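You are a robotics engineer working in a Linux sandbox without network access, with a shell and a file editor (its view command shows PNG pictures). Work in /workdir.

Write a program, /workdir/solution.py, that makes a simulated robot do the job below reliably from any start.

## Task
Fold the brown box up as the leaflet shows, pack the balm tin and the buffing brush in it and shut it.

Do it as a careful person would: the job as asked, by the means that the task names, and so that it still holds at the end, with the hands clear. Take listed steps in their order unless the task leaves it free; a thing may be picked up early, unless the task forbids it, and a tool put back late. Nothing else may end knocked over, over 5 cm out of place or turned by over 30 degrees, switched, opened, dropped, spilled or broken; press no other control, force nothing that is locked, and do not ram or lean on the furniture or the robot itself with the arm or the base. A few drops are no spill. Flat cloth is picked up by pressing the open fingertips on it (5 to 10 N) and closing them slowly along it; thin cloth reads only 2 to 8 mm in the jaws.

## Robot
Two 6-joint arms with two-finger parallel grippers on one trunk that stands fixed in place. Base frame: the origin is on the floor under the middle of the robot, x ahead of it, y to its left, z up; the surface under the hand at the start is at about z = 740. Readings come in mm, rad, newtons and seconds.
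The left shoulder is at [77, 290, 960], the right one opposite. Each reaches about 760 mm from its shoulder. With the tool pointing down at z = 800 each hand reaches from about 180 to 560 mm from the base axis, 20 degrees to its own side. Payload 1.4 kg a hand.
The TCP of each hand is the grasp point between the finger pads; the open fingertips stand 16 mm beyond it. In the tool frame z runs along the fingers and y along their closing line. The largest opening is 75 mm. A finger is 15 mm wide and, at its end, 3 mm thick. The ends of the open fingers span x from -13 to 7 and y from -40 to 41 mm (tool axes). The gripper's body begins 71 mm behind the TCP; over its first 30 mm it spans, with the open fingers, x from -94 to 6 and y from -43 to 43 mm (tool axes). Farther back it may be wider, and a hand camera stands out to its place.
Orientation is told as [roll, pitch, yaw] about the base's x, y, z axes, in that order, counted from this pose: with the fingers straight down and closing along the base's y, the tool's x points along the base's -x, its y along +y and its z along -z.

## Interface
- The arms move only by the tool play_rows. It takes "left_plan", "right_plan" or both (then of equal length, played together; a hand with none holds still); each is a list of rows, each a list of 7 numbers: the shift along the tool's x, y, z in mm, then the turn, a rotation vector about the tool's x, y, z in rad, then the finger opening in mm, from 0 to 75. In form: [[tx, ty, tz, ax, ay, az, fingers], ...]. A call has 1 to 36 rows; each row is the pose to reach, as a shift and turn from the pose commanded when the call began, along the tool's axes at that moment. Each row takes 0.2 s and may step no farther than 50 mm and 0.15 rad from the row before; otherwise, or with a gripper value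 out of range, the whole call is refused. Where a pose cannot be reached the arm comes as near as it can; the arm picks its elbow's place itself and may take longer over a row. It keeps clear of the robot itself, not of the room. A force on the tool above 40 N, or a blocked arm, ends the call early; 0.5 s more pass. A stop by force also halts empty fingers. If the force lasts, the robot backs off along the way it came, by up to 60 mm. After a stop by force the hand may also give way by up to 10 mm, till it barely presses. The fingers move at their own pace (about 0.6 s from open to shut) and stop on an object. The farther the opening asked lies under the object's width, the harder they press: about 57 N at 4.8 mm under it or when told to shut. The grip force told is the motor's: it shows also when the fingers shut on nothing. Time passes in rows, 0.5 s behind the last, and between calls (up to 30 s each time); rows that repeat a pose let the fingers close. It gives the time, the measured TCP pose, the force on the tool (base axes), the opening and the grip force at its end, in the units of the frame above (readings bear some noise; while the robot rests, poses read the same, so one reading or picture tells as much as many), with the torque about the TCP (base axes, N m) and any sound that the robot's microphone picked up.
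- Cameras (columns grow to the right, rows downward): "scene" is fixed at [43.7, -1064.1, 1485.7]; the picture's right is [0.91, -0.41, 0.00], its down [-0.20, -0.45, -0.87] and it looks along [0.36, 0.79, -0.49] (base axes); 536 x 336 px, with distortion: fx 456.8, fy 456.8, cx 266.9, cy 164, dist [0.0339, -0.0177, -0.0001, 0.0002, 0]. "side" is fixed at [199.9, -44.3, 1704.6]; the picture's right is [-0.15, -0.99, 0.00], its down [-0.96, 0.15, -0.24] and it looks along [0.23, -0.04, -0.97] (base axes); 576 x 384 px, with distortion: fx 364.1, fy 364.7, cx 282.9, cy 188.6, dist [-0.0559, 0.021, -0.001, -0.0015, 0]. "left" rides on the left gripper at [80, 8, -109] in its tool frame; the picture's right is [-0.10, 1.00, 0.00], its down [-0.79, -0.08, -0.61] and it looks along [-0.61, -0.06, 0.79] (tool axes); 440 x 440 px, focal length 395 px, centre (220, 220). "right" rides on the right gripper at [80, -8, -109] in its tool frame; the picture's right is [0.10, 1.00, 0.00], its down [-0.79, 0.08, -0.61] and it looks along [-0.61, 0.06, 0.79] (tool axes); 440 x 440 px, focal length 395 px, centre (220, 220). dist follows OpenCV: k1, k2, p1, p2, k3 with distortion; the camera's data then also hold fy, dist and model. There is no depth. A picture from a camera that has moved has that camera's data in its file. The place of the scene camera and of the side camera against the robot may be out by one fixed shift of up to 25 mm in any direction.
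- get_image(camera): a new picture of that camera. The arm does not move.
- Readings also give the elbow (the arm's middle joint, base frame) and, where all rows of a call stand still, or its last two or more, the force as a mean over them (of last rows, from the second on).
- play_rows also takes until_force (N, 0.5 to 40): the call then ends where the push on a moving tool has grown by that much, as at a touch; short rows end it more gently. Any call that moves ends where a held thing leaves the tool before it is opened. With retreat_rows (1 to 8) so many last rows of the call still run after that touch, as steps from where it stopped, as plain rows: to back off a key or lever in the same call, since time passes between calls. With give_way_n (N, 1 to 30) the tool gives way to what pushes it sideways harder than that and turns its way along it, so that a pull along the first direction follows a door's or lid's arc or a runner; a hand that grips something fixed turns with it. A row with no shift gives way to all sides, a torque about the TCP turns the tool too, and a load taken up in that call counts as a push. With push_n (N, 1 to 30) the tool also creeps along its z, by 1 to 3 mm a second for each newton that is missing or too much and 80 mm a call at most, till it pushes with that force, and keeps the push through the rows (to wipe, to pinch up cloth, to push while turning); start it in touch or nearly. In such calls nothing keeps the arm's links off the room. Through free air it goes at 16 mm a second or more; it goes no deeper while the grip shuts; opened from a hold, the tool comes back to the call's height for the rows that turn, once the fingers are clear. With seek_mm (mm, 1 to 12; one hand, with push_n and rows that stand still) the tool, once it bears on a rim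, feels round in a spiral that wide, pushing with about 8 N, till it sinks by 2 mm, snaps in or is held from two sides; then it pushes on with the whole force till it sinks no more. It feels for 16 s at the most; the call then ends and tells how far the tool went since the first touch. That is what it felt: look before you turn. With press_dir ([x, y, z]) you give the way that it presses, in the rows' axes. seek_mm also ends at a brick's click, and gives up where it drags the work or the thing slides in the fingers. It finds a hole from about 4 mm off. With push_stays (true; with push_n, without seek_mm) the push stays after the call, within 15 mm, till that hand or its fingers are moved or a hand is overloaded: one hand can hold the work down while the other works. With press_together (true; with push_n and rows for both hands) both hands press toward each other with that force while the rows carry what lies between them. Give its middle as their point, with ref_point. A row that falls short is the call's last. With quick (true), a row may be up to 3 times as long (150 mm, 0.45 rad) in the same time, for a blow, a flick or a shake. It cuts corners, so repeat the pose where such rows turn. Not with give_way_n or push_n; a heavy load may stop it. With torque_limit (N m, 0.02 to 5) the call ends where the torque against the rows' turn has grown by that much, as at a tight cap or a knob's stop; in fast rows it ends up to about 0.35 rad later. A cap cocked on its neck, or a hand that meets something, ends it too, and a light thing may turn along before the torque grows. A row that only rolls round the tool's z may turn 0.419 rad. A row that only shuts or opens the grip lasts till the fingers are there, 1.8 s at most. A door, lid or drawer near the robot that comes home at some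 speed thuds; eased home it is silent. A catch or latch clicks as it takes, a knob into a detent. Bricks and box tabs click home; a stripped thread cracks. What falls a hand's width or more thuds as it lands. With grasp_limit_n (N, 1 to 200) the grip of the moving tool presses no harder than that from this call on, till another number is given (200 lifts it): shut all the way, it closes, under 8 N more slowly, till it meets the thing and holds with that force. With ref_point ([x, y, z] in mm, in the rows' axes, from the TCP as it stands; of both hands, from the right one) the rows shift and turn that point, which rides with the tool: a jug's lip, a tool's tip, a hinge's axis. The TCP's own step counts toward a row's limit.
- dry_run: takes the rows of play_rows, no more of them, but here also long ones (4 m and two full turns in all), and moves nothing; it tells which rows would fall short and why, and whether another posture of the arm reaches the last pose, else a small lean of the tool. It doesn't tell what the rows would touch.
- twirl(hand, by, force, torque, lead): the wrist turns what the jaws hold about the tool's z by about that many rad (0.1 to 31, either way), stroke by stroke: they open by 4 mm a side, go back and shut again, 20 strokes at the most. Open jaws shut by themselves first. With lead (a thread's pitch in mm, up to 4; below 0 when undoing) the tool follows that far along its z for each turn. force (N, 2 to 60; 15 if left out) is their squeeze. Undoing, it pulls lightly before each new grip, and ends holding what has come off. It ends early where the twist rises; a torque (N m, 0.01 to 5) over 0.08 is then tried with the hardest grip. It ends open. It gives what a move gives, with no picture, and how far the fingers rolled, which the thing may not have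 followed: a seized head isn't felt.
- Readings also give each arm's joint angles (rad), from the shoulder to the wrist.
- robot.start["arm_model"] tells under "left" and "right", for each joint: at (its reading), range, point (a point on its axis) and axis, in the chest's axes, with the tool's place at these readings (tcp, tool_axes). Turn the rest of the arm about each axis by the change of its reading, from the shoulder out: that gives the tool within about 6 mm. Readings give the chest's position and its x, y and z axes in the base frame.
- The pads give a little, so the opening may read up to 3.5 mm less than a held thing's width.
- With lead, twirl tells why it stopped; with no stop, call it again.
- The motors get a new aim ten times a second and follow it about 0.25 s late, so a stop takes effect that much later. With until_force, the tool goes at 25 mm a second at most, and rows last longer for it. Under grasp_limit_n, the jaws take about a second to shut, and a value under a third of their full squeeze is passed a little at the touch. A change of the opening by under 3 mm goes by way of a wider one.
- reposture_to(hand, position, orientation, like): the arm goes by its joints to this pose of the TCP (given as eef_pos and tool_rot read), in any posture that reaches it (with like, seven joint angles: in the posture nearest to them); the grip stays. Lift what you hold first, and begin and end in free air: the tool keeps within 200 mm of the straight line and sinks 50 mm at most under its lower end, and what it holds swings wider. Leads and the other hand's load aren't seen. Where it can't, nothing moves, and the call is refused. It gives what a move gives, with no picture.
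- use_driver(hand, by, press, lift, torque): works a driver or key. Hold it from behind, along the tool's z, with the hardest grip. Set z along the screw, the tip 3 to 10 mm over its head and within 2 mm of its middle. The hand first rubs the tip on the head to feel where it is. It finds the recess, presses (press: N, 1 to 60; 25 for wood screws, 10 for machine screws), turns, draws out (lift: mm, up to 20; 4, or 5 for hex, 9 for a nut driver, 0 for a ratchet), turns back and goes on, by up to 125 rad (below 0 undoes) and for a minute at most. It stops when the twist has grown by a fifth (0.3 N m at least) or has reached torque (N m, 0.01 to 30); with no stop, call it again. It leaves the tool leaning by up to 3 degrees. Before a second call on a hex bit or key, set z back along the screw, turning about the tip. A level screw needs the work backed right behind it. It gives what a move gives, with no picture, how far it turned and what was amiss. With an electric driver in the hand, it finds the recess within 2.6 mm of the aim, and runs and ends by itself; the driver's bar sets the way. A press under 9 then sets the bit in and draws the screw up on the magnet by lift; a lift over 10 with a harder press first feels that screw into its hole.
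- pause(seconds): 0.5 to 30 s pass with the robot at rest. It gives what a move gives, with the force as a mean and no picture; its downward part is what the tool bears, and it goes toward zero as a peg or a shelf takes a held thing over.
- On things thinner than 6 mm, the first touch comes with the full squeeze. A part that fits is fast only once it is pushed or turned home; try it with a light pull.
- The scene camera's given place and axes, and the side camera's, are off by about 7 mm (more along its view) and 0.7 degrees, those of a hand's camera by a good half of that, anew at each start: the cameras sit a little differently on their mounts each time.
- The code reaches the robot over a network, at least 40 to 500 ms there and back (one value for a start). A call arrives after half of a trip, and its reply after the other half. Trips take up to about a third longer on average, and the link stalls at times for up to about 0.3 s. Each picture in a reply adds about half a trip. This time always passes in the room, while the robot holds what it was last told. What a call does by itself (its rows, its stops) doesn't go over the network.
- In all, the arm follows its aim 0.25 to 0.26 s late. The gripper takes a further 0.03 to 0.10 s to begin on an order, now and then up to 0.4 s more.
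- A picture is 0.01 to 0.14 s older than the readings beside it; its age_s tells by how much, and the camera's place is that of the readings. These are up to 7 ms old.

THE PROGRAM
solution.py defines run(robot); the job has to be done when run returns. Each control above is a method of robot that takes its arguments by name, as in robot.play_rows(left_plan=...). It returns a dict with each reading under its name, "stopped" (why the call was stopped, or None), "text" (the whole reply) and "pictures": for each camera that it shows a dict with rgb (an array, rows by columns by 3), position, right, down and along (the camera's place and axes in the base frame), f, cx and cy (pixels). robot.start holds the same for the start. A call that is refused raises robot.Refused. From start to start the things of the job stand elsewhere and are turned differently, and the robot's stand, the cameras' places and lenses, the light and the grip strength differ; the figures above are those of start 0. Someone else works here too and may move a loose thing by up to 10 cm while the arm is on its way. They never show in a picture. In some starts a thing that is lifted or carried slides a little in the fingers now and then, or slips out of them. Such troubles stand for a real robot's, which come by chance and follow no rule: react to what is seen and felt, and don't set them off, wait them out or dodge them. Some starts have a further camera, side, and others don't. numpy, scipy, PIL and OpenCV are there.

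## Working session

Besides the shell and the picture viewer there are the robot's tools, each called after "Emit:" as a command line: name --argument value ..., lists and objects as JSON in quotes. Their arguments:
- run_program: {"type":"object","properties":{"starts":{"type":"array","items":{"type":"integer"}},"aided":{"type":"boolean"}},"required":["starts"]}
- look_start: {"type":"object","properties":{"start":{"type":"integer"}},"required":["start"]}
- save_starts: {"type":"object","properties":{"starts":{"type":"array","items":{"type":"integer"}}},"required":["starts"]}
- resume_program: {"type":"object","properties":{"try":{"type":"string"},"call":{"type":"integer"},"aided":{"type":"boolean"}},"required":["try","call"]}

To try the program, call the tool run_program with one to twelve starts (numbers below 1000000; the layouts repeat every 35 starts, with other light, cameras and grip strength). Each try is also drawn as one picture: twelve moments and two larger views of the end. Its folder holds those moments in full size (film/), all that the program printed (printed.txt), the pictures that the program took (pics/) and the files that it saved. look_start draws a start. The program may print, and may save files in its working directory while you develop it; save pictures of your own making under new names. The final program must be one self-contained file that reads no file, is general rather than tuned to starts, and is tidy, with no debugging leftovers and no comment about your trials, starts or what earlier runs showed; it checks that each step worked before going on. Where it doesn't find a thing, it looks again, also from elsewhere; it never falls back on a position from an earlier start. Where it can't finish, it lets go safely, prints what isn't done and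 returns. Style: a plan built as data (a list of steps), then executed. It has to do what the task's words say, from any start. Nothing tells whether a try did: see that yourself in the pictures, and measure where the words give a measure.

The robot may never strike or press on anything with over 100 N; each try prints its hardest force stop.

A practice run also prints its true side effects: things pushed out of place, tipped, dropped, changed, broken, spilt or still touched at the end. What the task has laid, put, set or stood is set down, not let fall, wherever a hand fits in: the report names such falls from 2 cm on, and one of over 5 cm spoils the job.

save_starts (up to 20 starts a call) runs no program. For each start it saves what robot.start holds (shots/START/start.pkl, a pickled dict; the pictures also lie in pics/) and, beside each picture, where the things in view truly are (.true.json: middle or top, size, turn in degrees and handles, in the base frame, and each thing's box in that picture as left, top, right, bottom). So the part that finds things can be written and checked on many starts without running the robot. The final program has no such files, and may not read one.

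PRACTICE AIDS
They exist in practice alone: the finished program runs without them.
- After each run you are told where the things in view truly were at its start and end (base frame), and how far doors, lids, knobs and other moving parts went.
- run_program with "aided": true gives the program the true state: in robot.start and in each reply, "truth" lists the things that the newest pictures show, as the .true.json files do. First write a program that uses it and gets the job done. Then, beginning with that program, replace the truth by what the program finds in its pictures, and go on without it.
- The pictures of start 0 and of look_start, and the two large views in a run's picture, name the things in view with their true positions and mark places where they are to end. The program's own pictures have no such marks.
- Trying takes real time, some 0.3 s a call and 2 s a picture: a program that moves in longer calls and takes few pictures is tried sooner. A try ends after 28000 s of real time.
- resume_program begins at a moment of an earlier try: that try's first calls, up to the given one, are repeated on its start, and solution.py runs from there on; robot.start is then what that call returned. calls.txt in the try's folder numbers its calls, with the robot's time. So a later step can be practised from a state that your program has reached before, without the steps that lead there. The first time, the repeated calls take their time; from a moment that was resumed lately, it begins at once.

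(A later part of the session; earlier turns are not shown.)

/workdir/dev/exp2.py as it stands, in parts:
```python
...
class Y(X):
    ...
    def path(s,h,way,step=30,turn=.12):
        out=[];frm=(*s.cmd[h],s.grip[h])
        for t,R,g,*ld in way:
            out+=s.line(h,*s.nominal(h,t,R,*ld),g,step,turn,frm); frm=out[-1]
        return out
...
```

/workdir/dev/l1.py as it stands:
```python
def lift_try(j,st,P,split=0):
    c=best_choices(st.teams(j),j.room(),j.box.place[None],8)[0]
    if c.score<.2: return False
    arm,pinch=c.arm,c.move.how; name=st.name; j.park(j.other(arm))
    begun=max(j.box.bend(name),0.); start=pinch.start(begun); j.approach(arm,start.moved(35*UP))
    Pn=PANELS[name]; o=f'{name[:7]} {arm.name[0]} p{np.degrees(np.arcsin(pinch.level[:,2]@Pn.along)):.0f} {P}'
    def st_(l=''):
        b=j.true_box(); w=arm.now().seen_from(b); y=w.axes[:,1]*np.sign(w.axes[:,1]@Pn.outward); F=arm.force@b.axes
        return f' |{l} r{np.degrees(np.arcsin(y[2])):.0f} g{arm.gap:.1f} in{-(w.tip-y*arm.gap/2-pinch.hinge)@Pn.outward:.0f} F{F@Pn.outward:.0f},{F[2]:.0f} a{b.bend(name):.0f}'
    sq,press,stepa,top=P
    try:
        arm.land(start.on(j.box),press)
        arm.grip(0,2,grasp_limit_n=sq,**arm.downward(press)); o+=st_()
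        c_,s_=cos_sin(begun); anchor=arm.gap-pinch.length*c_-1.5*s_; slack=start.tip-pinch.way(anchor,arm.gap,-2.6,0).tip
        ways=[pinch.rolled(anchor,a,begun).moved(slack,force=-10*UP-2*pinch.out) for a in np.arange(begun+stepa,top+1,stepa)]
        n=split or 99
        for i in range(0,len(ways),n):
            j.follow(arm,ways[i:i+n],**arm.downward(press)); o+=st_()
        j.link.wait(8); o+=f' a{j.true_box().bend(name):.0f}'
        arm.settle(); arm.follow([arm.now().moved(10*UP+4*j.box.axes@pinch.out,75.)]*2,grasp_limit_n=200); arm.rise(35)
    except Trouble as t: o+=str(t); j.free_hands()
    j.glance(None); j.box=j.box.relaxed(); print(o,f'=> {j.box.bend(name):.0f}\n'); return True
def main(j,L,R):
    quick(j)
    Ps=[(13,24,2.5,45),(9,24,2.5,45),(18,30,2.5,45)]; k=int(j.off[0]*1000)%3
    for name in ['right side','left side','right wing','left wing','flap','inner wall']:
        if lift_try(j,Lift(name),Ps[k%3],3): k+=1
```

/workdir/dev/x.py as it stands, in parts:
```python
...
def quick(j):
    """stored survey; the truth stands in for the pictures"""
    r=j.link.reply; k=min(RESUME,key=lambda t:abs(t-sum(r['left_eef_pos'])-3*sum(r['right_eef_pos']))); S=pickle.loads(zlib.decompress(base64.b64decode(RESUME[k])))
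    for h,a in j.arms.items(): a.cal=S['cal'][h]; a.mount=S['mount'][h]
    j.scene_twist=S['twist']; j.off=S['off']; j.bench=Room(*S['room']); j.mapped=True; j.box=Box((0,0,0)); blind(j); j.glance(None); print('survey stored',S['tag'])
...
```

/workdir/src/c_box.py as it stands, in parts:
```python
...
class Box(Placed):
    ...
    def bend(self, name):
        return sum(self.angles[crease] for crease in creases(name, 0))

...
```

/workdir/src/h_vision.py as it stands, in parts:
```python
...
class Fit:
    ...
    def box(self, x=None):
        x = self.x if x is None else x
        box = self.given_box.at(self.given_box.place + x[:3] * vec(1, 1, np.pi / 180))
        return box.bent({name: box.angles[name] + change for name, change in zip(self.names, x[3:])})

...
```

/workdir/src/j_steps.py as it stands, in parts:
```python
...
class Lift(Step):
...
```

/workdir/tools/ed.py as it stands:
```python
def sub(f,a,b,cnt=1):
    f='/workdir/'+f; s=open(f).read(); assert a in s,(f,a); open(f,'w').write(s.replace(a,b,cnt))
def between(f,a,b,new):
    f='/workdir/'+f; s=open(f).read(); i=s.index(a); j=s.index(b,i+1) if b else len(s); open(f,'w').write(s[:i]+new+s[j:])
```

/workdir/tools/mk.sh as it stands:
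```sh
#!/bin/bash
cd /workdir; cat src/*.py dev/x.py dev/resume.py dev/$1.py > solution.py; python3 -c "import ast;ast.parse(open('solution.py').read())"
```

Emit:
run_program --starts '[3,12,5]' --aided true

```text
start 3: the program ran to its end; ended at 210 s after 77 calls; force stops 0; side effects: none; picture: runs/079_start3/film.png
truly, at the start (base frame, mm): brown box middle [431.0, -93.0, 741.0], turned 144.0 degrees; balm tin middle [441.0, 124.0, 752.0], turned -102.0 degrees; brown box inside top [430.0, -94.0, 743.0], turned 144.0 degrees; buffing brush middle [564.0, 168.0, 754.0], turned -71.0 degrees; brown box right back ear middle [285.0, -100.0, 741.0], turned to 0.0 degrees (shut 90.0, open 0.0); brown box back wall middle [375.0, -168.0, 741.0], turned to -0.0 degrees (shut 90.0, open 0.0); brown box right side middle [339.0, -26.0, 741.0], turned to 0.0 degrees (shut 90.0, open 0.0); brown box right lid wing middle [238.0, -180.0, 741.0], turned to 0.0 degrees (shut 90.0, open 0.0); brown box lid middle [323.0, -239.0, 741.0], turned to -0.0 degrees (shut 90.0, open 0.0); brown box left back ear middle [467.0, -234.0, 741.0], turned to 0.0 degrees (shut 90.0, open 0.0); brown box right front ear middle [396.0, 51.0, 741.0], turned to -0.0 degrees (shut 90.0, open 0.0); brown box lid flap middle [274.0, -306.0, 741.0], turned to 0.0 degrees (shut 90.0, open 0.0); brown box front wall middle [486.0, -18.0, 741.0], turned to -0.0 degrees (shut 90.0, open 0.0); brown box left lid wing middle [405.0, -302.0, 741.0], turned to 0.0 degrees (shut 90.0, open 0.0); brown box left side middle [522.0, -160.0, 741.0], turned to 0.0 degrees (shut 90.0, open 0.0); brown box wall top middle [501.0, 3.0, 741.0], turned to -0.0 degrees (shut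 90.0, open 0.0)
truly, at the end (base frame, mm): brown box middle [435.0, -99.0, 742.0], turned 143.0 degrees; balm tin middle [441.0, 124.0, 752.0], turned -102.0 degrees; brown box inside top [434.0, -100.0, 743.0], turned 143.0 degrees; buffing brush middle [564.0, 168.0, 754.0], turned -71.0 degrees; brown box wall top middle [505.0, -4.0, 742.0], turned to 0.6 degrees (shut 90.0, open 0.0); brown box front wall middle [490.0, -24.0, 741.0], turned to 0.0 degrees (shut 90.0, open 0.0); brown box inner wall middle [520.0, 16.0, 742.0], turned to -0.2 degrees (shut 90.0, open 0.0); brown box right front ear middle [401.0, 45.0, 745.0], turned to -0.0 degrees (shut 90.0, open 0.0); brown box left front ear middle [582.0, -90.0, 742.0], turned to 0.2 degrees (shut 90.0, open 0.0); brown box right side middle [344.0, -31.0, 745.0], turned to 8.3 degrees (shut 90.0, open 0.0); brown box left side middle [526.0, -166.0, 742.0], turned to 0.3 degrees (shut 90.0, open 0.0); brown box back wall middle [379.0, -174.0, 742.0], turned to -0.0 degrees (shut 90.0, open 0.0); brown box right back ear middle [289.0, -106.0, 745.0], turned to 0.1 degrees (shut 90.0, open 0.0); brown box left back ear middle [470.0, -241.0, 742.0], turned to 0.4 degrees (shut 90.0, open 0.0); box leaflet middle [757.0, -116.0, 873.0], turned -80.0 degrees; brown box lid middle [326.0, -244.0, 742.0], turned to 0.0 degrees (shut 90.0, open 0.0)
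truly, parts that move: brown box right back ear turns from 90 (shut) to 0 (open) degrees: 0 at the start, 0 to 0.2 on the way, 0.1 at the end; brown box back wall turns from 90 (shut) to 0 (open) degrees: -0 at the start, -0.2 to 0.1 on the way, -0 at the end; brown box right side turns from 90 (shut) to 0 (open) degrees: 0 at the start, 0 to 21.3 on the way, 8.3 at the end; brown box right lid wing turns from 90 (shut) to 0 (open) degrees: 0 at the start, 0 to 0.4 on the way, 0.4 at the end; brown box lid turns from 90 (shut) to 0 (open) degrees: -0 at the start, -0.1 to 0.2 on the way, 0 at the end; brown box left back ear turns from 90 (shut) to 0 (open) degrees: 0 at the start, 0 to 0.4 on the way, 0.4 at the end; brown box right front ear turns from 90 (shut) to 0 (open) degrees: -0 at the start, -0 to -0 on the way, -0 at the end; brown box lid flap turns from 90 (shut) to 0 (open) degrees: 0 at the start, 0 to 19.2 on the way, 6.5 at the end

start 12: the program ran to its end; ended at 154 s after 67 calls; force stops 1, the hardest at 40 N; side effects: none; picture: runs/079_start12/film.png
truly, at the start (base frame, mm): brown box middle [533.0, -150.0, 741.0], turned 125.0 degrees; balm tin middle [343.0, 113.0, 752.0], turned -76.0 degrees; brown box inside top [531.0, -151.0, 743.0], turned 125.0 degrees; buffing brush middle [496.0, 96.0, 754.0], turned -119.0 degrees; brown box right lid wing middle [323.0, -171.0, 741.0], turned to 0.0 degrees (shut 90.0, open 0.0); brown box lid middle [384.0, -254.0, 741.0], turned to 0.0 degrees (shut 90.0, open 0.0); brown box lid flap middle [315.0, -302.0, 741.0], turned to 0.0 degrees (shut 90.0, open 0.0); brown box right back ear middle [392.0, -111.0, 741.0], turned to 0.0 degrees (shut 90.0, open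 0.0); brown box back wall middle [456.0, -204.0, 741.0], turned to -0.0 degrees (shut 90.0, open 0.0); brown box left lid wing middle [441.0, -340.0, 741.0], turned to 0.0 degrees (shut 90.0, open 0.0); brown box left back ear middle [521.0, -296.0, 741.0], turned to 0.0 degrees (shut 90.0, open 0.0); brown box right side middle [468.0, -57.0, 741.0], turned to 0.0 degrees (shut 90.0, open 0.0); brown box left side middle [597.0, -243.0, 741.0], turned to 0.0 degrees (shut 90.0, open 0.0); brown box front wall middle [609.0, -97.0, 741.0], turned to -0.0 degrees (shut 90.0, open 0.0); brown box right front ear middle [546.0, -3.0, 741.0], turned to -0.0 degrees (shut 90.0, open 0.0); brown box wall top middle [630.0, -83.0, 741.0], turned to -0.0 degrees (shut 90.0, open 0.0)
truly, at the end (base frame, mm): brown box middle [537.0, -160.0, 742.0], turned 127.0 degrees; balm tin middle [343.0, 113.0, 752.0], turned -76.0 degrees; brown box inside top [536.0, -161.0, 743.0], turned 127.0 degrees; buffing brush middle [496.0, 96.0, 754.0], turned -119.0 degrees; brown box lid flap middle [327.0, -320.0, 747.0], turned to 18.2 degrees (shut 90.0, open 0.0); brown box lid middle [393.0, -270.0, 742.0], turned to -0.1 degrees (shut 90.0, open 0.0); brown box left lid wing middle [453.0, -354.0, 742.0], turned to 0.5 degrees (shut 90.0, open 0.0); brown box right lid wing middle [329.0, -191.0, 748.0], turned to 22.7 degrees (shut 90.0, open 0.0); brown box back wall middle [463.0, -217.0, 742.0], turned to 0.0 degrees (shut 90.0, open 0.0); brown box left back ear middle [532.0, -306.0, 743.0], turned to 0.1 degrees (shut 90.0, open 0.0); brown box right back ear middle [396.0, -127.0, 747.0], turned to 0.2 degrees (shut 90.0, open 0.0); brown box left side middle [606.0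, -250.0, 743.0], turned to 4.8 degrees (shut 90.0, open 0.0); brown box right side middle [469.0, -71.0, 747.0], turned to 15.8 degrees (shut 90.0, open 0.0); brown box front wall middle [611.0, -104.0, 742.0], turned to 0.1 degrees (shut 90.0, open 0.0); brown box left front ear middle [681.0, -192.0, 743.0], turned to 0.1 degrees (shut 90.0, open 0.0); strap rest middle [330.0, -668.0, 746.0], turned -90.0 degrees
truly, parts that move: brown box right lid wing turns from 90 (shut) to 0 (open) degrees: 0 at the start, 0 to 45.1 on the way, 22.7 at the end; brown box lid turns from 90 (shut) to 0 (open) degrees: 0 at the start, -0.2 to 0.1 on the way, -0.1 at the end; brown box lid flap turns from 90 (shut) to 0 (open) degrees: 0 at the start, 0 to 38.1 on the way, 18.2 at the end; brown box right back ear turns from 90 (shut) to 0 (open) degrees: 0 at the start, 0 to 0.3 on the way, 0.2 at the end; brown box back wall turns from 90 (shut) to 0 (open) degrees: -0 at the start, -0.2 to 0.2 on the way, 0 at the end; brown box left lid wing turns from 90 (shut) to 0 (open) degrees: 0 at the start, 0 to 0.5 on the way, 0.5 at the end; brown box left back ear turns from 90 (shut) to 0 (open) degrees: 0 at the start, 0 to 0.1 on the way, 0.1 at the end; brown box right side turns from 90 (shut) to 0 (open) degrees: 0 at the start, 0 to 38.9 on the way, 15.8 at the end

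start 5: the program ran to its end; ended at 178 s after 76 calls; force stops 1, the hardest at 40 N; side effects: none; picture: runs/079_start5/film.png
truly, at the start (base frame, mm): brown box middle [420.0, -127.0, 741.0], turned -150.0 degrees; balm tin middle [437.0, 128.0, 752.0], turned 175.0 degrees; brown box inside top [421.0, -129.0, 743.0], turned -150.0 degrees; buffing brush middle [557.0, 97.0, 754.0], turned -133.0 degrees; brown box right front ear middle [275.0, -102.0, 741.0], turned to -0.0 degrees (shut 90.0, open 0.0); brown box right side middle [323.0, -185.0, 741.0], turned to 0.0 degrees (shut 90.0, open 0.0); brown box front wall middle [373.0, -47.0, 741.0], turned to -0.0 degrees (shut 90.0, open 0.0); brown box wall top middle [360.0, -25.0, 741.0], turned to -0.0 degrees (shut 90.0, open 0.0); brown box inner wall middle [348.0, -4.0, 741.0], turned to 0.0 degrees (shut 90.0, open 0.0); brown box right back ear middle [370.0, -264.0, 741.0], turned to 0.0 degrees (shut 90.0, open 0.0); brown box back wall middle [468.0, -208.0, 741.0], turned to -0.0 degrees (shut 90.0, open 0.0); brown box left front ear middle [469.0, 12.0, 741.0], turned to -0.0 degrees (shut 90.0, open 0.0); brown box left side middle [518.0, -70.0, 741.0], turned to 0.0 degrees (shut 90.0, open 0.0); brown box right lid wing middle [425.0, -338.0, 741.0], turned to 0.0 degrees (shut 90.0, open 0.0); brown box left back ear middle [565.0, -150.0, 741.0], turned to 0.0 degrees (shut 90.0, open 0.0); brown box lid middle [512.0, -283.0, 741.0], turned to 0.0 degrees (shut 90.0, open 0.0)
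truly, at the end (base frame, mm): brown box middle [405.0, -120.0, 742.0], turned -152.0 degrees; balm tin middle [437.0, 128.0, 752.0], turned 175.0 degrees; brown box inside top [405.0, -121.0, 743.0], turned -152.0 degrees; buffing brush middle [557.0, 97.0, 754.0], turned -133.0 degrees; brown box wall top middle [349.0, -15.0, 742.0], turned to 1.3 degrees (shut 90.0, open 0.0); brown box front wall middle [361.0, -37.0, 741.0], turned to 0.0 degrees (shut 90.0, open 0.0); brown box inner wall middle [338.0, 6.0, 743.0], turned to 1.1 degrees (shut 90.0, open 0.0); brown box left front ear middle [460.0, 17.0, 742.0], turned to 0.7 degrees (shut 90.0, open 0.0); brown box right front ear middle [260.0, -88.0, 742.0], turned to 0.2 degrees (shut 90.0, open 0.0); brown box left side middle [505.0, -67.0, 742.0], turned to 0.1 degrees (shut 90.0, open 0.0); brown box right side middle [305.0, -173.0, 742.0], turned to 0.2 degrees (shut 90.0, open 0.0); brown box back wall middle [448.0, -202.0, 742.0], turned to -0.1 degrees (shut 90.0, open 0.0); brown box left back ear middle [548.0, -149.0, 742.0], turned to 0.8 degrees (shut 90.0, open 0.0); brown box right back ear middle [348.0, -254.0, 742.0], turned to 0.3 degrees (shut 90.0, open 0.0); brown box lid middle [490.0, -280.0, 741.0], turned to 0.1 degrees (shut 90.0, open 0.0); brown box left lid wing middle [581.0, -234.0, 746.0], turned to 17.3 degrees (shut 90.0, open 0.0)
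truly, parts that move: brown box right front ear turns from 90 (shut) to 0 (open) degrees: -0 at the start, -0 to 0.2 on the way, 0.2 at the end; brown box right side turns from 90 (shut) to 0 (open) degrees: 0 at the start, 0 to 0.2 on the way, 0.2 at the end; brown box front wall turns from 90 (shut) to 0 (open) degrees: -0 at the start, -0 to 0.1 on the way, 0 at the end; brown box wall top turns from 90 (shut) to 0 (open) degrees: -0 at the start, -0 to 2.3 on the way, 1.3 at the end; brown box inner wall turns from 90 (shut) to 0 (open) degrees: 0 at the start, 0 to 1.8 on the way, 1.1 at the end; brown box right back ear turns from 90 (shut) to 0 (open) degrees: 0 at the start, 0 to 0.3 on the way, 0.3 at the end; brown box back wall turns from 90 (shut) to 0 (open) degrees: -0 at the start, -0.3 to 0.1 on the way, -0.1 at the end; brown box left front ear turns from 90 (shut) to 0 (open) degrees: -0 at the start, -0 to 0.9 on the way, 0.7 at the end
```

```bash
cd /workdir && cat runs/079*/log.txt | grep -v '^$'
```

```text
survey stored 12
right s r p12 (18, 30, 2.5, 45) | r-2 g61.3 in21 F2,28 a0 | r2 g61.0 in23 F7,26 a6 | r8 g60.7 in23 F5,29 a15 | r14 g55.5 in19 F3,28 a23 | r20 g50.6 in14 F4,27 a30 | r28 g40.1 in4 F2,21 a33 | r34 g38.4 in4 F6,22 a39 a39 => 15
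left si r p-25 (13, 24, 2.5, 45) | r-2 g66.7 in25 F-0,24 a0 | r2 g66.4 in26 F4,22 a6 | r7 g65.6 in26 F2,25 a14 | r12 g64.5 in27 F1,26 a22 | r17 g39.3 in23 F-2,24 a5 | r21 g10.2 in20 F-6,20 a5 | r26 g0.0 in21 F-6,18 a5 a5 => 5
right w r p0 (9, 24, 2.5, 45) | r-2 g65.3 in30 F-1,23 a0 | r0 g65.2 in31 F6,25 a4 | r4 g64.6 in32 F5,28 a12 | r8 g64.2 in31 F3,23 a20 | r12 g62.9 in31 F2,24 a29 | r17 g61.7 in31 F1,23 a37 | r21 g59.7 in31 F-1,24 a45 a45 => 23
left wi r p0 (18, 30, 2.5, 45)the right arm stopped (row 1  at 40 N
flap r p0 (13, 24, 2.5, 45) | r-2 g63.9 in27 F1,23 a0 | r1 g63.4 in28 F6,24 a5 | r4 g62.9 in28 F5,28 a12 | r9 g62.3 in28 F3,28 a22 | r13 g60.6 in28 F1,26 a30 | r18 g58.3 in27 F1,23 a38 | r23 g34.6 in14 F-2,17 a18 a18 => 18
end t 154.0 cpu 1survey stored 3
right s r p0 (13, 24, 2.5, 45) | r-2 g63.0 in21 F1,23 a0 | r1 g62.4 in22 F5,24 a5 | r6 g61.8 in21 F5,27 a13 | r12 g61.4 in21 F3,24 a21 | r18 g50.4 in16 F-1,20 a8 | r22 g12.8 in13 F-4,19 a8 | r28 g0.0 in14 F-2,16 a8 a8 => 8
left si r p-12 (9, 24, 2.5, 45) | r-2 g68.6 in28 F-1,24 a0 | r2 g68.4 in30 F4,23 a7 | r6 g67.7 in30 F5,22 a14 | r11 g49.6 in27 F-0,23 a0 | r14 g24.2 in25 F-4,23 a0 | r19 g0.0 in24 F-7,23 a0 | r25 g0.0 in25 F-7,21 a0 a0 => 0
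left wi r p0 (18, 30, 2.5, 45) | r-3 g72.3 in40 F3,29 a0 | r1 g71.5 in40 F4,26 a8 | r4 g71.2 in40 F5,26 a15 | r8 g70.2 in40 F2,28 a24 | r12 g68.7 in40 F0,29 a32 | r16 g50.6 in35 F-2,26 a14 | r18 g24.0 in34 F-4,25 a14 a14 => 14
flap r p0 (13, 24, 2.5, 45) | r-2 g63.8 in27 F2,23 a0 | r0 g63.0 in27 F6,24 a5 | r4 g62.5 in26 F6,29 a11 | r8 g61.8 in26 F2,28 a19 | r12 g48.8 in25 F-2,22 a6 | r15 g23.5 in24 F-3,23 a6 | r19 g0.0 in24 F-6,21 a6 a6 => 6
inner w l p25 (9, 24, 2.5, 45) | r-2 g65.5 in24 F1,25 a0 | r2 g65.3 in25 F5,22 a6 | r7 g62.7 in23 F3,23 a15 | r13 g62.2 in24 F3,25 a23 | r18 g49.8 in21 F-1,23 a0 | r22 g15.6 in19 F-4,20 a0 | r27 g0.0 in19 F-2,17 a0 a0 => 1
end t 209.8 cpu 1survey stored 5
right s r p0 (18, 30, 2.5, 45)the right arm stopped (row 1  at 40 N
left si r p0 (13, 24, 2.5, 45) | r-1 g7.3 in-18 F1,20 a-0a place is out of the right arm's reach => 0
right w r p-25 (9, 24, 2.5, 45) | r-2 g65.3 in24 F2,27 a0 | r1 g64.8 in26 F7,22 a5 | r5 g64.3 in25 F6,27 a12 | r8 g63.9 in26 F4,27 a17 | r11 g40.7 in23 F-1,22 a3 | r13 g21.4 in21 F-3,20 a3 | r16 g0.0 in23 F-5,20 a3 a3 => 3
left wi r p25 (18, 30, 2.5, 45) | r-3 g65.6 in40 F5,26 a1 | r2 g65.0 in40 F5,25 a9 | r6 g64.4 in42 F2,28 a18 | r10 g62.0 in41 F-2,28 a26 | r15 g59.5 in42 F-0,28 a35 | r19 g50.6 in33 F-6,34 a39 | r25 g42.2 in24 F-1,29 a42 a34 => 17
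flap r p-12 (13, 24, 2.5, 45) | r-2 g65.4 in34 F2,23 a0 | r1 g65.0 in35 F4,23 a7 | r5 g64.5 in35 F3,23 a15 | r9 g64.0 in36 F2,24 a23 | r14 g62.7 in36 F1,24 a32 | r19 g60.6 in35 F-1,24 a41 | r24 g52.8 in27 F0,18 a48 a21 => 21
inner w r p0 (9, 24, 2.5, 45) | r-2 g73.2 in26 F2,25 a0 | r2 g69.7 in26 F4,25 a4 | r5 g50.5 in24 F1,23 a3 | r8 g31.8 in22 F-2,23 a3 | r12 g13.8 in21 F-5,22 a2 | r17 g0.0 in22 F-7,22 a2 | r23 g0.0 in22 F-8,22 a2 a2 => 2
end t 178.4 cpu 1
```

```bash
cd /workdir && python3 - <<'E'
import sys; sys.path.insert(0,'tools')
from ed import *
between('dev/l1.py','def main',None,'''def main(j,L,R):
    quick(j)
    Ps=[(13,22,7.4,52),(13,22,12.9,52),(9,22,10.3,52)]; k=int(j.off[1]*1000)%3
    for name in ['right side','left side','right wing','left wing','flap','inner wall']:
        for i in range(3):
            if not lift_try(j,Lift(name),Ps[k%3]) or j.box.bend(name)>=15: break
        k+=1
''')
sub('dev/l1.py',"np.arange(begun+stepa,top+1,stepa)","np.linspace(begun,top,int((top-begun)/stepa+1.5))[1:]")
E
tools/mk.sh l1
```

```text
(no output)
```

Emit:
run_program --starts '[3,12,5,0]' --aided true

```text
start 3: the program ran to its end; ended at 363 s after 115 calls; force stops 0; side effects: none; picture: runs/080_start3/film.png
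truly, at the start (base frame, mm): brown box middle [431.0, -93.0, 741.0], turned 144.0 degrees; balm tin middle [441.0, 124.0, 752.0], turned -102.0 degrees; brown box inside top [430.0, -94.0, 743.0], turned 144.0 degrees; buffing brush middle [564.0, 168.0, 754.0], turned -71.0 degrees; brown box right back ear middle [285.0, -100.0, 741.0], turned to 0.0 degrees (shut 90.0, open 0.0); brown box back wall middle [375.0, -168.0, 741.0], turned to -0.0 degrees (shut 90.0, open 0.0); brown box right side middle [339.0, -26.0, 741.0], turned to 0.0 degrees (shut 90.0, open 0.0); brown box right lid wing middle [238.0, -180.0, 741.0], turned to 0.0 degrees (shut 90.0, open 0.0); brown box lid middle [323.0, -239.0, 741.0], turned to -0.0 degrees (shut 90.0, open 0.0); brown box left back ear middle [467.0, -234.0, 741.0], turned to 0.0 degrees (shut 90.0, open 0.0); brown box right front ear middle [396.0, 51.0, 741.0], turned to -0.0 degrees (shut 90.0, open 0.0); brown box lid flap middle [274.0, -306.0, 741.0], turned to 0.0 degrees (shut 90.0, open 0.0); brown box front wall middle [486.0, -18.0, 741.0], turned to -0.0 degrees (shut 90.0, open 0.0); brown box left lid wing middle [405.0, -302.0, 741.0], turned to 0.0 degrees (shut 90.0, open 0.0); brown box left side middle [522.0, -160.0, 741.0], turned to 0.0 degrees (shut 90.0, open 0.0); brown box wall top middle [501.0, 3.0, 741.0], turned to -0.0 degrees (shut 90.0, open 0.0)
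truly, at the end (base frame, mm): brown box middle [410.0, -79.0, 742.0], turned 143.0 degrees; balm tin middle [440.0, 133.0, 752.0], turned -104.0 degrees; brown box inside top [409.0, -80.0, 743.0], turned 143.0 degrees; buffing brush middle [564.0, 168.0, 754.0], turned -71.0 degrees; brown box inner wall middle [495.0, 35.0, 748.0], turned to -0.7 degrees (shut 90.0, open 0.0); brown box wall top middle [481.0, 16.0, 742.0], turned to 15.1 degrees (shut 90.0, open 0.0); brown box front wall middle [466.0, -4.0, 742.0], turned to -0.2 degrees (shut 90.0, open 0.0); brown box right front ear middle [378.0, 64.0, 750.0], turned to -0.0 degrees (shut 90.0, open 0.0); brown box left front ear middle [556.0, -69.0, 750.0], turned to 0.2 degrees (shut 90.0, open 0.0); brown box right side middle [321.0, -12.0, 750.0], turned to 23.2 degrees (shut 90.0, open 0.0); brown box left side middle [499.0, -146.0, 750.0], turned to 22.7 degrees (shut 90.0, open 0.0); brown box back wall middle [354.0, -153.0, 742.0], turned to 0.0 degrees (shut 90.0, open 0.0); brown box right back ear middle [265.0, -86.0, 750.0], turned to 0.0 degrees (shut 90.0, open 0.0); brown box left back ear middle [443.0, -219.0, 750.0], turned to 0.1 degrees (shut 90.0, open 0.0); box leaflet middle [757.0, -116.0, 873.0], turned -80.0 degrees; brown box lid middle [301.0, -223.0, 741.0], turned to 0.0 degrees (shut 90.0, open 0.0)
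truly, parts that move: brown box right back ear turns from 90 (shut) to 0 (open) degrees: 0 at the start, 0 to 0.1 on the way, 0 at the end; brown box back wall turns from 90 (shut) to 0 (open) degrees: -0 at the start, -0.1 to 0.2 on the way, 0 at the end; brown box right side turns from 90 (shut) to 0 (open) degrees: 0 at the start, 0 to 55.2 on the way, 23.2 at the end; brown box right lid wing turns from 90 (shut) to 0 (open) degrees: 0 at the start, 0 to 0.3 on the way, 0.3 at the end; brown box lid turns from 90 (shut) to 0 (open) degrees: -0 at the start, -0.2 to 0.1 on the way, 0 at the end; brown box left back ear turns from 90 (shut) to 0 (open) degrees: 0 at the start, 0 to 0.2 on the way, 0.1 at the end; brown box right front ear turns from 90 (shut) to 0 (open) degrees: -0 at the start, -0 to -0 on the way, -0 at the end; brown box lid flap turns from 90 (shut) to 0 (open) degrees: 0 at the start, 0 to 0.3 on the way, 0.3 at the end

start 12: the program ran to its end; ended at 329 s after 123 calls; force stops 1, the hardest at 40 N; side effects: none; picture: runs/080_start12/film.png
truly, at the start (base frame, mm): brown box middle [533.0, -150.0, 741.0], turned 125.0 degrees; balm tin middle [343.0, 113.0, 752.0], turned -76.0 degrees; brown box inside top [531.0, -151.0, 743.0], turned 125.0 degrees; buffing brush middle [496.0, 96.0, 754.0], turned -119.0 degrees; brown box right lid wing middle [323.0, -171.0, 741.0], turned to 0.0 degrees (shut 90.0, open 0.0); brown box lid middle [384.0, -254.0, 741.0], turned to 0.0 degrees (shut 90.0, open 0.0); brown box lid flap middle [315.0, -302.0, 741.0], turned to 0.0 degrees (shut 90.0, open 0.0); brown box right back ear middle [392.0, -111.0, 741.0], turned to 0.0 degrees (shut 90.0, open 0.0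); brown box back wall middle [456.0, -204.0, 741.0], turned to -0.0 degrees (shut 90.0, open 0.0); brown box left lid wing middle [441.0, -340.0, 741.0], turned to 0.0 degrees (shut 90.0, open 0.0); brown box left back ear middle [521.0, -296.0, 741.0], turned to 0.0 degrees (shut 90.0, open 0.0); brown box right side middle [468.0, -57.0, 741.0], turned to 0.0 degrees (shut 90.0, open 0.0); brown box left side middle [597.0, -243.0, 741.0], turned to 0.0 degrees (shut 90.0, open 0.0); brown box front wall middle [609.0, -97.0, 741.0], turned to -0.0 degrees (shut 90.0, open 0.0); brown box right front ear middle [546.0, -3.0, 741.0], turned to -0.0 degrees (shut 90.0, open 0.0); brown box wall top middle [630.0, -83.0, 741.0], turned to -0.0 degrees (shut 90.0, open 0.0)
truly, at the end (base frame, mm): brown box middle [528.0, -106.0, 741.0], turned 120.0 degrees; balm tin middle [343.0, 113.0, 752.0], turned -76.0 degrees; brown box inside top [527.0, -107.0, 743.0], turned 120.0 degrees; buffing brush middle [496.0, 96.0, 754.0], turned -119.0 degrees; brown box lid flap middle [299.0, -239.0, 742.0], turned to 0.3 degrees (shut 90.0, open 0.0); brown box lid middle [372.0, -197.0, 742.0], turned to 0.0 degrees (shut 90.0, open 0.0); brown box right lid wing middle [318.0, -111.0, 750.0], turned to 30.0 degrees (shut 90.0, open 0.0); brown box left lid wing middle [420.0, -286.0, 748.0], turned to 25.1 degrees (shut 90.0, open 0.0); brown box back wall middle [448.0, -153.0, 741.0], turned to -0.0 degrees (shut 90.0, open 0.0); brown box right back ear middle [392.0, -56.0, 749.0], turned to 0.2 degrees (shut 90.0, open 0.0); brown box left back ear middle [505.0, -250.0, 744.0], turned to 0.7 degrees (shut 90.0, open 0.0); brown box right side middle [472.0, -9.0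, 749.0], turned to 20.9 degrees (shut 90.0, open 0.0); brown box left side middle [585.0, -203.0, 743.0], turned to 4.6 degrees (shut 90.0, open 0.0); brown box front wall middle [609.0, -59.0, 742.0], turned to 0.0 degrees (shut 90.0, open 0.0); brown box right front ear middle [555.0, 39.0, 749.0], turned to -0.1 degrees (shut 90.0, open 0.0); brown box left front ear middle [668.0, -155.0, 743.0], turned to 0.3 degrees (shut 90.0, open 0.0)
truly, parts that move: brown box right lid wing turns from 90 (shut) to 0 (open) degrees: 0 at the start, 0 to 56.5 on the way, 30 at the end; brown box lid turns from 90 (shut) to 0 (open) degrees: 0 at the start, -0.2 to 0.2 on the way, 0 at the end; brown box lid flap turns from 90 (shut) to 0 (open) degrees: 0 at the start, -0.4 to 1.1 on the way, 0.3 at the end; brown box right back ear turns from 90 (shut) to 0 (open) degrees: 0 at the start, 0 to 0.3 on the way, 0.2 at the end; brown box back wall turns from 90 (shut) to 0 (open) degrees: -0 at the start, -0.2 to 0.4 on the way, -0 at the end; brown box left lid wing turns from 90 (shut) to 0 (open) degrees: 0 at the start, 0 to 49.4 on the way, 25.1 at the end; brown box left back ear turns from 90 (shut) to 0 (open) degrees: 0 at the start, 0 to 1.4 on the way, 0.7 at the end; brown box right side turns from 90 (shut) to 0 (open) degrees: 0 at the start, 0 to 50.4 on the way, 20.9 at the end

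start 5: the program ran to its end; ended at 435 s after 165 calls; force stops 0; side effects: none; picture: runs/080_start5/film.png
truly, at the start (base frame, mm): brown box middle [420.0, -127.0, 741.0], turned -150.0 degrees; balm tin middle [437.0, 128.0, 752.0], turned 175.0 degrees; brown box inside top [421.0, -129.0, 743.0], turned -150.0 degrees; buffing brush middle [557.0, 97.0, 754.0], turned -133.0 degrees; brown box right front ear middle [275.0, -102.0, 741.0], turned to -0.0 degrees (shut 90.0, open 0.0); brown box right side middle [323.0, -185.0, 741.0], turned to 0.0 degrees (shut 90.0, open 0.0); brown box front wall middle [373.0, -47.0, 741.0], turned to -0.0 degrees (shut 90.0, open 0.0); brown box wall top middle [360.0, -25.0, 741.0], turned to -0.0 degrees (shut 90.0, open 0.0); brown box inner wall middle [348.0, -4.0, 741.0], turned to 0.0 degrees (shut 90.0, open 0.0); brown box right back ear middle [370.0, -264.0, 741.0], turned to 0.0 degrees (shut 90.0, open 0.0); brown box back wall middle [468.0, -208.0, 741.0], turned to -0.0 degrees (shut 90.0, open 0.0); brown box left front ear middle [469.0, 12.0, 741.0], turned to -0.0 degrees (shut 90.0, open 0.0); brown box left side middle [518.0, -70.0, 741.0], turned to 0.0 degrees (shut 90.0, open 0.0); brown box right lid wing middle [425.0, -338.0, 741.0], turned to 0.0 degrees (shut 90.0, open 0.0); brown box left back ear middle [565.0, -150.0, 741.0], turned to 0.0 degrees (shut 90.0, open 0.0); brown box lid middle [512.0, -283.0, 741.0], turned to 0.0 degrees (shut 90.0, open 0.0)
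truly, at the end (base frame, mm): brown box middle [398.0, -115.0, 742.0], turned -149.0 degrees; balm tin middle [437.0, 128.0, 752.0], turned 175.0 degrees; brown box inside top [399.0, -117.0, 743.0], turned -149.0 degrees; buffing brush middle [557.0, 97.0, 754.0], turned -133.0 degrees; brown box inner wall middle [327.0, 6.0, 752.0], turned to 1.6 degrees (shut 90.0, open 0.0); brown box wall top middle [338.0, -14.0, 743.0], turned to 20.6 degrees (shut 90.0, open 0.0); brown box front wall middle [351.0, -35.0, 741.0], turned to 0.1 degrees (shut 90.0, open 0.0); brown box left front ear middle [446.0, 24.0, 748.0], turned to 0.2 degrees (shut 90.0, open 0.0); brown box right front ear middle [253.0, -90.0, 749.0], turned to 0.3 degrees (shut 90.0, open 0.0); brown box left side middle [495.0, -58.0, 748.0], turned to 16.8 degrees (shut 90.0, open 0.0); brown box right side middle [302.0, -172.0, 749.0], turned to 19.0 degrees (shut 90.0, open 0.0); brown box back wall middle [446.0, -195.0, 742.0], turned to -0.2 degrees (shut 90.0, open 0.0); brown box left back ear middle [542.0, -138.0, 748.0], turned to 0.2 degrees (shut 90.0, open 0.0); brown box right back ear middle [349.0, -252.0, 749.0], turned to 0.3 degrees (shut 90.0, open 0.0); brown box lid middle [491.0, -271.0, 742.0], turned to 0.0 degrees (shut 90.0, open 0.0); brown box left lid wing middle [580.0, -221.0, 745.0], turned to 12.5 degrees (shut 90.0, open 0.0)
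truly, parts that move: brown box right front ear turns from 90 (shut) to 0 (open) degrees: -0 at the start, -0 to 1.2 on the way, 0.3 at the end; brown box right side turns from 90 (shut) to 0 (open) degrees: 0 at the start, 0 to 52.2 on the way, 19 at the end; brown box front wall turns from 90 (shut) to 0 (open) degrees: -0 at the start, -0.1 to 0.3 on the way, 0.1 at the end; brown box wall top turns from 90 (shut) to 0 (open) degrees: -0 at the start, -0 to 42.4 on the way, 20.6 at the end; brown box inner wall turns from 90 (shut) to 0 (open) degrees: 0 at the start, -0.4 to 14.9 on the way, 1.6 at the end; brown box right back ear turns from 90 (shut) to 0 (open) degrees: 0 at the start, 0 to 1 on the way, 0.3 at the end; brown box back wall turns from 90 (shut) to 0 (open) degrees: -0 at the start, -0.3 to 1 on the way, -0.2 at the end; brown box left front ear turns from 90 (shut) to 0 (open) degrees: -0 at the start, -0 to 0.3 on the way, 0.2 at the end

start 0: the program ran to its end; ended at 344 s after 119 calls; force stops 0; side effects: none; picture: runs/080_start0/film.png
truly, at the start (base frame, mm): brown box middle [440.0, -101.0, 741.0], turned -148.0 degrees; balm tin middle [366.0, 123.0, 752.0], turned 37.0 degrees; brown box inside top [441.0, -103.0, 743.0], turned -148.0 degrees; buffing brush middle [637.0, 54.0, 754.0], turned 19.0 degrees; brown box right side middle [344.0, -161.0, 741.0], turned to 0.0 degrees (shut 90.0, open 0.0); brown box right front ear middle [294.0, -81.0, 741.0], turned to -0.0 degrees (shut 90.0, open 0.0); brown box inner wall middle [364.0, 19.0, 741.0], turned to 0.0 degrees (shut 90.0, open 0.0); brown box wall top middle [377.0, -1.0, 741.0], turned to -0.0 degrees (shut 90.0, open 0.0); brown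 box right back ear middle [394.0, -240.0, 741.0], turned to 0.0 degrees (shut 90.0, open 0.0); brown box front wall middle [391.0, -22.0, 741.0], turned to -0.0 degrees (shut 90.0, open 0.0); brown box left front ear middle [485.0, 39.0, 741.0], turned to -0.0 degrees (shut 90.0, open 0.0); brown box back wall middle [490.0, -180.0, 741.0], turned to -0.0 degrees (shut 90.0, open 0.0); brown box right lid wing middle [450.0, -312.0, 741.0], turned to 0.0 degrees (shut 90.0, open 0.0); brown box lid middle [536.0, -255.0, 741.0], turned to 0.0 degrees (shut 90.0, open 0.0); brown box left side middle [536.0, -41.0, 741.0], turned to 0.0 degrees (shut 90.0, open 0.0); brown box left back ear middle [585.0, -120.0, 741.0], turned to 0.0 degrees (shut 90.0, open 0.0)
truly, at the end (base frame, mm): brown box middle [476.0, -112.0, 742.0], turned -146.0 degrees; balm tin middle [366.0, 123.0, 752.0], turned 37.0 degrees; brown box inside top [477.0, -113.0, 743.0], turned -146.0 degrees; buffing brush middle [637.0, 54.0, 754.0], turned 19.0 degrees; brown box inner wall middle [397.0, 5.0, 751.0], turned to 1.5 degrees (shut 90.0, open 0.0); brown box wall top middle [410.0, -14.0, 743.0], turned to 19.4 degrees (shut 90.0, open 0.0); brown box front wall middle [424.0, -34.0, 742.0], turned to -0.1 degrees (shut 90.0, open 0.0); brown box right front ear middle [330.0, -95.0, 749.0], turned to -0.0 degrees (shut 90.0, open 0.0); brown box left front ear middle [516.0, 31.0, 746.0], turned to -0.0 degrees (shut 90.0, open 0.0); brown box right side middle [383.0, -174.0, 749.0], turned to 21.4 degrees (shut 90.0, open 0.0); brown box left side middle [569.0, -48.0, 746.0], turned to 11.5 degrees (shut 90.0, open 0.0); brown box back wall middle [528.0, -189.0, 741.0], turned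 to 0.0 degrees (shut 90.0, open 0.0); brown box right back ear middle [436.0, -251.0, 749.0], turned to 0.0 degrees (shut 90.0, open 0.0); brown box left back ear middle [621.0, -125.0, 746.0], turned to 0.2 degrees (shut 90.0, open 0.0); brown box lid middle [578.0, -262.0, 741.0], turned to 0.0 degrees (shut 90.0, open 0.0); brown box right lid wing middle [494.0, -322.0, 745.0], turned to 12.8 degrees (shut 90.0, open 0.0)
truly, parts that move: brown box right side turns from 90 (shut) to 0 (open) degrees: 0 at the start, 0 to 51.8 on the way, 21.4 at the end; brown box right front ear turns from 90 (shut) to 0 (open) degrees: -0 at the start, -0 to -0 on the way, -0 at the end; brown box inner wall turns from 90 (shut) to 0 (open) degrees: 0 at the start, 0 to 14.5 on the way, 1.5 at the end; brown box wall top turns from 90 (shut) to 0 (open) degrees: -0 at the start, -0 to 42.4 on the way, 19.4 at the end; brown box right back ear turns from 90 (shut) to 0 (open) degrees: 0 at the start, 0 to 0.1 on the way, 0 at the end; brown box front wall turns from 90 (shut) to 0 (open) degrees: -0 at the start, -0.3 to 0.4 on the way, -0.1 at the end; brown box left front ear turns from 90 (shut) to 0 (open) degrees: -0 at the start, -0 to 0.2 on the way, -0 at the end; brown box back wall turns from 90 (shut) to 0 (open) degrees: -0 at the start, -1.3 to 0.1 on the way, 0 at the end
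```

```bash
cd /workdir && cat runs/080*/log.txt | grep -v '^$'
```

```text
survey stored 0
right s l p-25 (13, 22, 12.9, 52) | r-2 g61.8 in21 F2,22 a0 | r35 g51.4 in18 F-0,20 a52 a22 => 22
left si l p38 (9, 22, 10.3, 52) | r-2 g62.0 in22 F-1,23 a0 | r33 g46.6 in26 F-1,14 a4 a4 => 4
left si l p38 (9, 22, 10.3, 52) | r-3 g51.7 in14 F1,26 a4 | r38 g28.3 in16 F-1,11 a12 a12 => 12
left si l p38 (9, 22, 10.3, 52) | r-3 g47.4 in11 F1,28 a10 | r34 g33.3 in13 F-1,15 a14 a14 => 11
right w r p-38 (13, 22, 7.4, 52) | r-2 g68.5 in29 F3,25 a0 | r21 g37.5 in23 F-1,15 a4 a4 => 3
right w r p-38 (13, 22, 7.4, 52) | r-0 g26.0 in2 F3,22 a0a place is out of the right arm's reach => 3
right w r p-38 (13, 22, 7.4, 52) | r-2 g63.1 in25 F2,26 a4 | r24 g35.5 in13 F0,14 a16 a14 => 13
flap r p-25 (9, 22, 10.3, 52) | r-2 g60.1 in28 F1,20 a0 | r29 g46.8 in29 F-5,24 a0 a1 => 1
flap r p-25 (9, 22, 10.3, 52) | r-1 g19.7 in-3 F3,21 a-0 | r77 g0.0 in1 F-8,24 a0 a0 => 0
flap r p-25 (9, 22, 10.3, 52) | r-2 g59.6 in28 F0,22 a0 | r29 g33.0 in27 F-5,19 a2 a2 => 2
inner w r p0 (13, 22, 7.4, 52) | r-2 g66.7 in22 F2,22 a1 | r34 g57.4 in18 F-3,24 a53 a15 => 15
inner w r p0 (13, 22, 7.4, 52) | r-2 g62.5 in21 F3,22 a15 | r25 g55.9 in20 F-0,25 a57 a49 => 21
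end t 344.2 cpu 2survey stored 12
right s r p12 (13, 22, 12.9, 52) | r-2 g61.1 in21 F2,22 a0 | r34 g30.9 in19 F-1,17 a0 a1 => 1
right s r p12 (13, 22, 12.9, 52) | r-2 g56.8 in17 F2,22 a1 | r39 g46.0 in10 F1,19 a50 a21 => 21
left si r p-25 (9, 22, 10.3, 52) | r-2 g63.2 in22 F2,21 a0 | r34 g46.9 in21 F-5,20 a4 a4 => 5
left si r p-25 (9, 22, 10.3, 52) | r-1 g25.9 in-7 F1,22 a0 | r68 g0.2 in-6 F-4,18 a4 a4 => 4
left si r p-25 (9, 22, 10.3, 52) | r-1 g27.1 in-7 F-1,22 a0 | r67 g0.2 in-9 F0,16 a4 a4 => 4
right w r p0 (13, 22, 7.4, 52) | r-2 g62.8 in29 F2,22 a0 | r26 g47.4 in26 F-6,31 a14 a14 => 14
right w r p0 (13, 22, 7.4, 52) | r-3 g59.3 in27 F3,19 a14 | r20 g51.5 in26 F-1,29 a56 a56 => 30
left wi r p0 (13, 22, 12.9, 52) | r-2 g67.0 in32 F-2,22 a0 | r25 g53.4 in32 F-5,27 a9 a9 => 9
left wi r p0 (13, 22, 12.9, 52) | r-1 g0.0 in-12 F4,22 a0a place is out of the right arm's reach => 6
left wi r p0 (13, 22, 12.9, 52) | r-2 g67.9 in34 F1,23 a6 | r25 g52.5 in23 F-1,20 a49 a25 => 25
flap r p0 (9, 22, 10.3, 52)the right arm stopped (row 1  at 40 N
flap r p0 (9, 22, 10.3, 52) | r-0 g45.2 in10 F3,24 a-0 | r36 g19.4 in9 F2,7 a0 a0 => 0
flap r p0 (9, 22, 10.3, 52) | r-0 g41.7 in7 F2,23 a-0 | r39 g2.6 in6 F0,7 a0 a0 => 0
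end t 329.1 cpu 2survey stored 3
right s r p0 (13, 22, 7.4, 52) | r-2 g61.5 in19 F1,21 a0 | r33 g43.5 in16 F-6,25 a10 a10 => 10
right s r p0 (13, 22, 7.4, 52) | r-3 g57.6 in17 F1,19 a10 | r30 g49.1 in12 F-3,26 a55 a47 => 24
left si r p0 (13, 22, 12.9, 52) | r-3 g67.8 in26 F1,21 a0 | r31 g47.7 in25 F-5,22 a2 a2 => 2
left si r p0 (13, 22, 12.9, 52) | r-3 g67.9 in26 F-1,22 a2 | r32 g55.8 in20 F1,15 a51 a23 => 23
left wi r p0 (13, 22, 7.4, 52) | r-3 g69.4 in35 F2,21 a0 | r22 g47.9 in35 F0,13 a0 a0 => 0
left wi r p0 (13, 22, 7.4, 52) | r-1 g0.0 in-11 F2,20 a0a place is out of the right arm's reach => 0
left wi r p0 (13, 22, 7.4, 52) | r-2 g70.0 in35 F1,21 a0 | r23 g49.6 in35 F-1,13 a3 a3 => 3
flap r p0 (13, 22, 12.9, 52) | r-2 g65.8 in29 F4,18 a0 | r22 g44.9 in28 F-3,19 a0 a0 => 0
flap r p0 (13, 22, 12.9, 52) | r-2 g65.3 in28 F2,21 a0 | r23 g51.3 in26 F-5,20 a0 a0 => 0
inner w l p25 (9, 22, 10.3, 52) | r-2 g61.5 in19 F2,24 a0 | r36 g38.7 in17 F-0,15 a2 a2 => 4
inner w l p12 (9, 22, 10.3, 52) | r-2 g59.1 in17 F2,22 a3 | r35 g17.0 in12 F-4,13 a6 a6 => 7
inner w l p12 (9, 22, 10.3, 52) | r-3 g57.8 in16 F2,21 a6 | r37 g43.8 in6 F2,16 a48 a48 => 15
end t 362.4 cpu 2survey stored 5
right s r p0 (13, 22, 12.9, 52) | r-2 g64.8 in20 F1,21 a0 | r29 g45.1 in20 F-5,17 a9 a9 => 9
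right s r p0 (13, 22, 12.9, 52) | r-0 g13.1 in-15 F3,19 a1a place is out of the right arm's reach => 7
right s r p0 (13, 22, 12.9, 52) | r-2 g67.4 in23 F2,23 a7 | r26 g57.4 in21 F-1,13 a52 a20 => 19
left si r p0 (9, 22, 10.3, 52) | r-2 g67.0 in26 F-1,22 a0 | r31 g47.9 in28 F-9,26 a5 a5 => 5
left si r p0 (9, 22, 10.3, 52) | r-1 g12.6 in-11 F4,19 a1a place is out of the right arm's reach => 4
left si r p0 (9, 22, 10.3, 52) | r-2 g68.5 in28 F1,22 a4 | r30 g45.0 in30 F-7,23 a17 a17 => 17
right w r p-12 (13, 22, 7.4, 52) | r-2 g65.8 in25 F1,22 a0 | r22 g49.7 in24 F-3,24 a5 a5 => 5
right w r p-12 (13, 22, 7.4, 52) | r-0 g19.2 in-2 F2,20 a0a place is out of the right arm's reach => 5
right w r p-12 (13, 22, 7.4, 52) | r-0 g19.0 in-3 F2,20 a0a place is out of the right arm's reach => 5
left wi r p12 (13, 22, 12.9, 52) | r-2 g60.5 in30 F-2,20 a0 | r27 g44.5 in35 F-6,24 a1 a1 => 1
left wi r p12 (13, 22, 12.9, 52) | r-1 g0.0 in-6 F3,19 a0a place is out of the right arm's reach => 0
left wi r p12 (13, 22, 12.9, 52) | r-2 g63.9 in33 F0,22 a0 | r26 g46.3 in38 F-9,29 a12 a12 => 12
flap r p-25 (9, 22, 10.3, 52) | r-2 g61.5 in29 F0,21 a0 | r28 g40.0 in29 F-5,21 a3 a3 => 4
flap r p-25 (9, 22, 10.3, 52) | r-1 g26.1 in2 F0,21 a0 | r61 g0.1 in5 F-0,9 a3 a3 => 4
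flap r p-25 (9, 22, 10.3, 52) | r-1 g29.5 in3 F1,21 a0 | r55 g0.1 in7 F-1,8 a3 a3 => 3
inner w r p0 (13, 22, 7.4, 52) | r-2 g69.1 in24 F2,22 a0 | r31 g48.8 in23 F-5,24 a0 a0 => 0
inner w r p0 (13, 22, 7.4, 52) | r-2 g68.6 in22 F1,22 a0 | r33 g59.6 in20 F-1,24 a53 a14 => 14
inner w r p0 (13, 22, 7.4, 52) | r-2 g71.7 in28 F0,23 a14 | r23 g63.2 in29 F-2,28 a56 a57 => 22
end t 434.6 cpu 2
```

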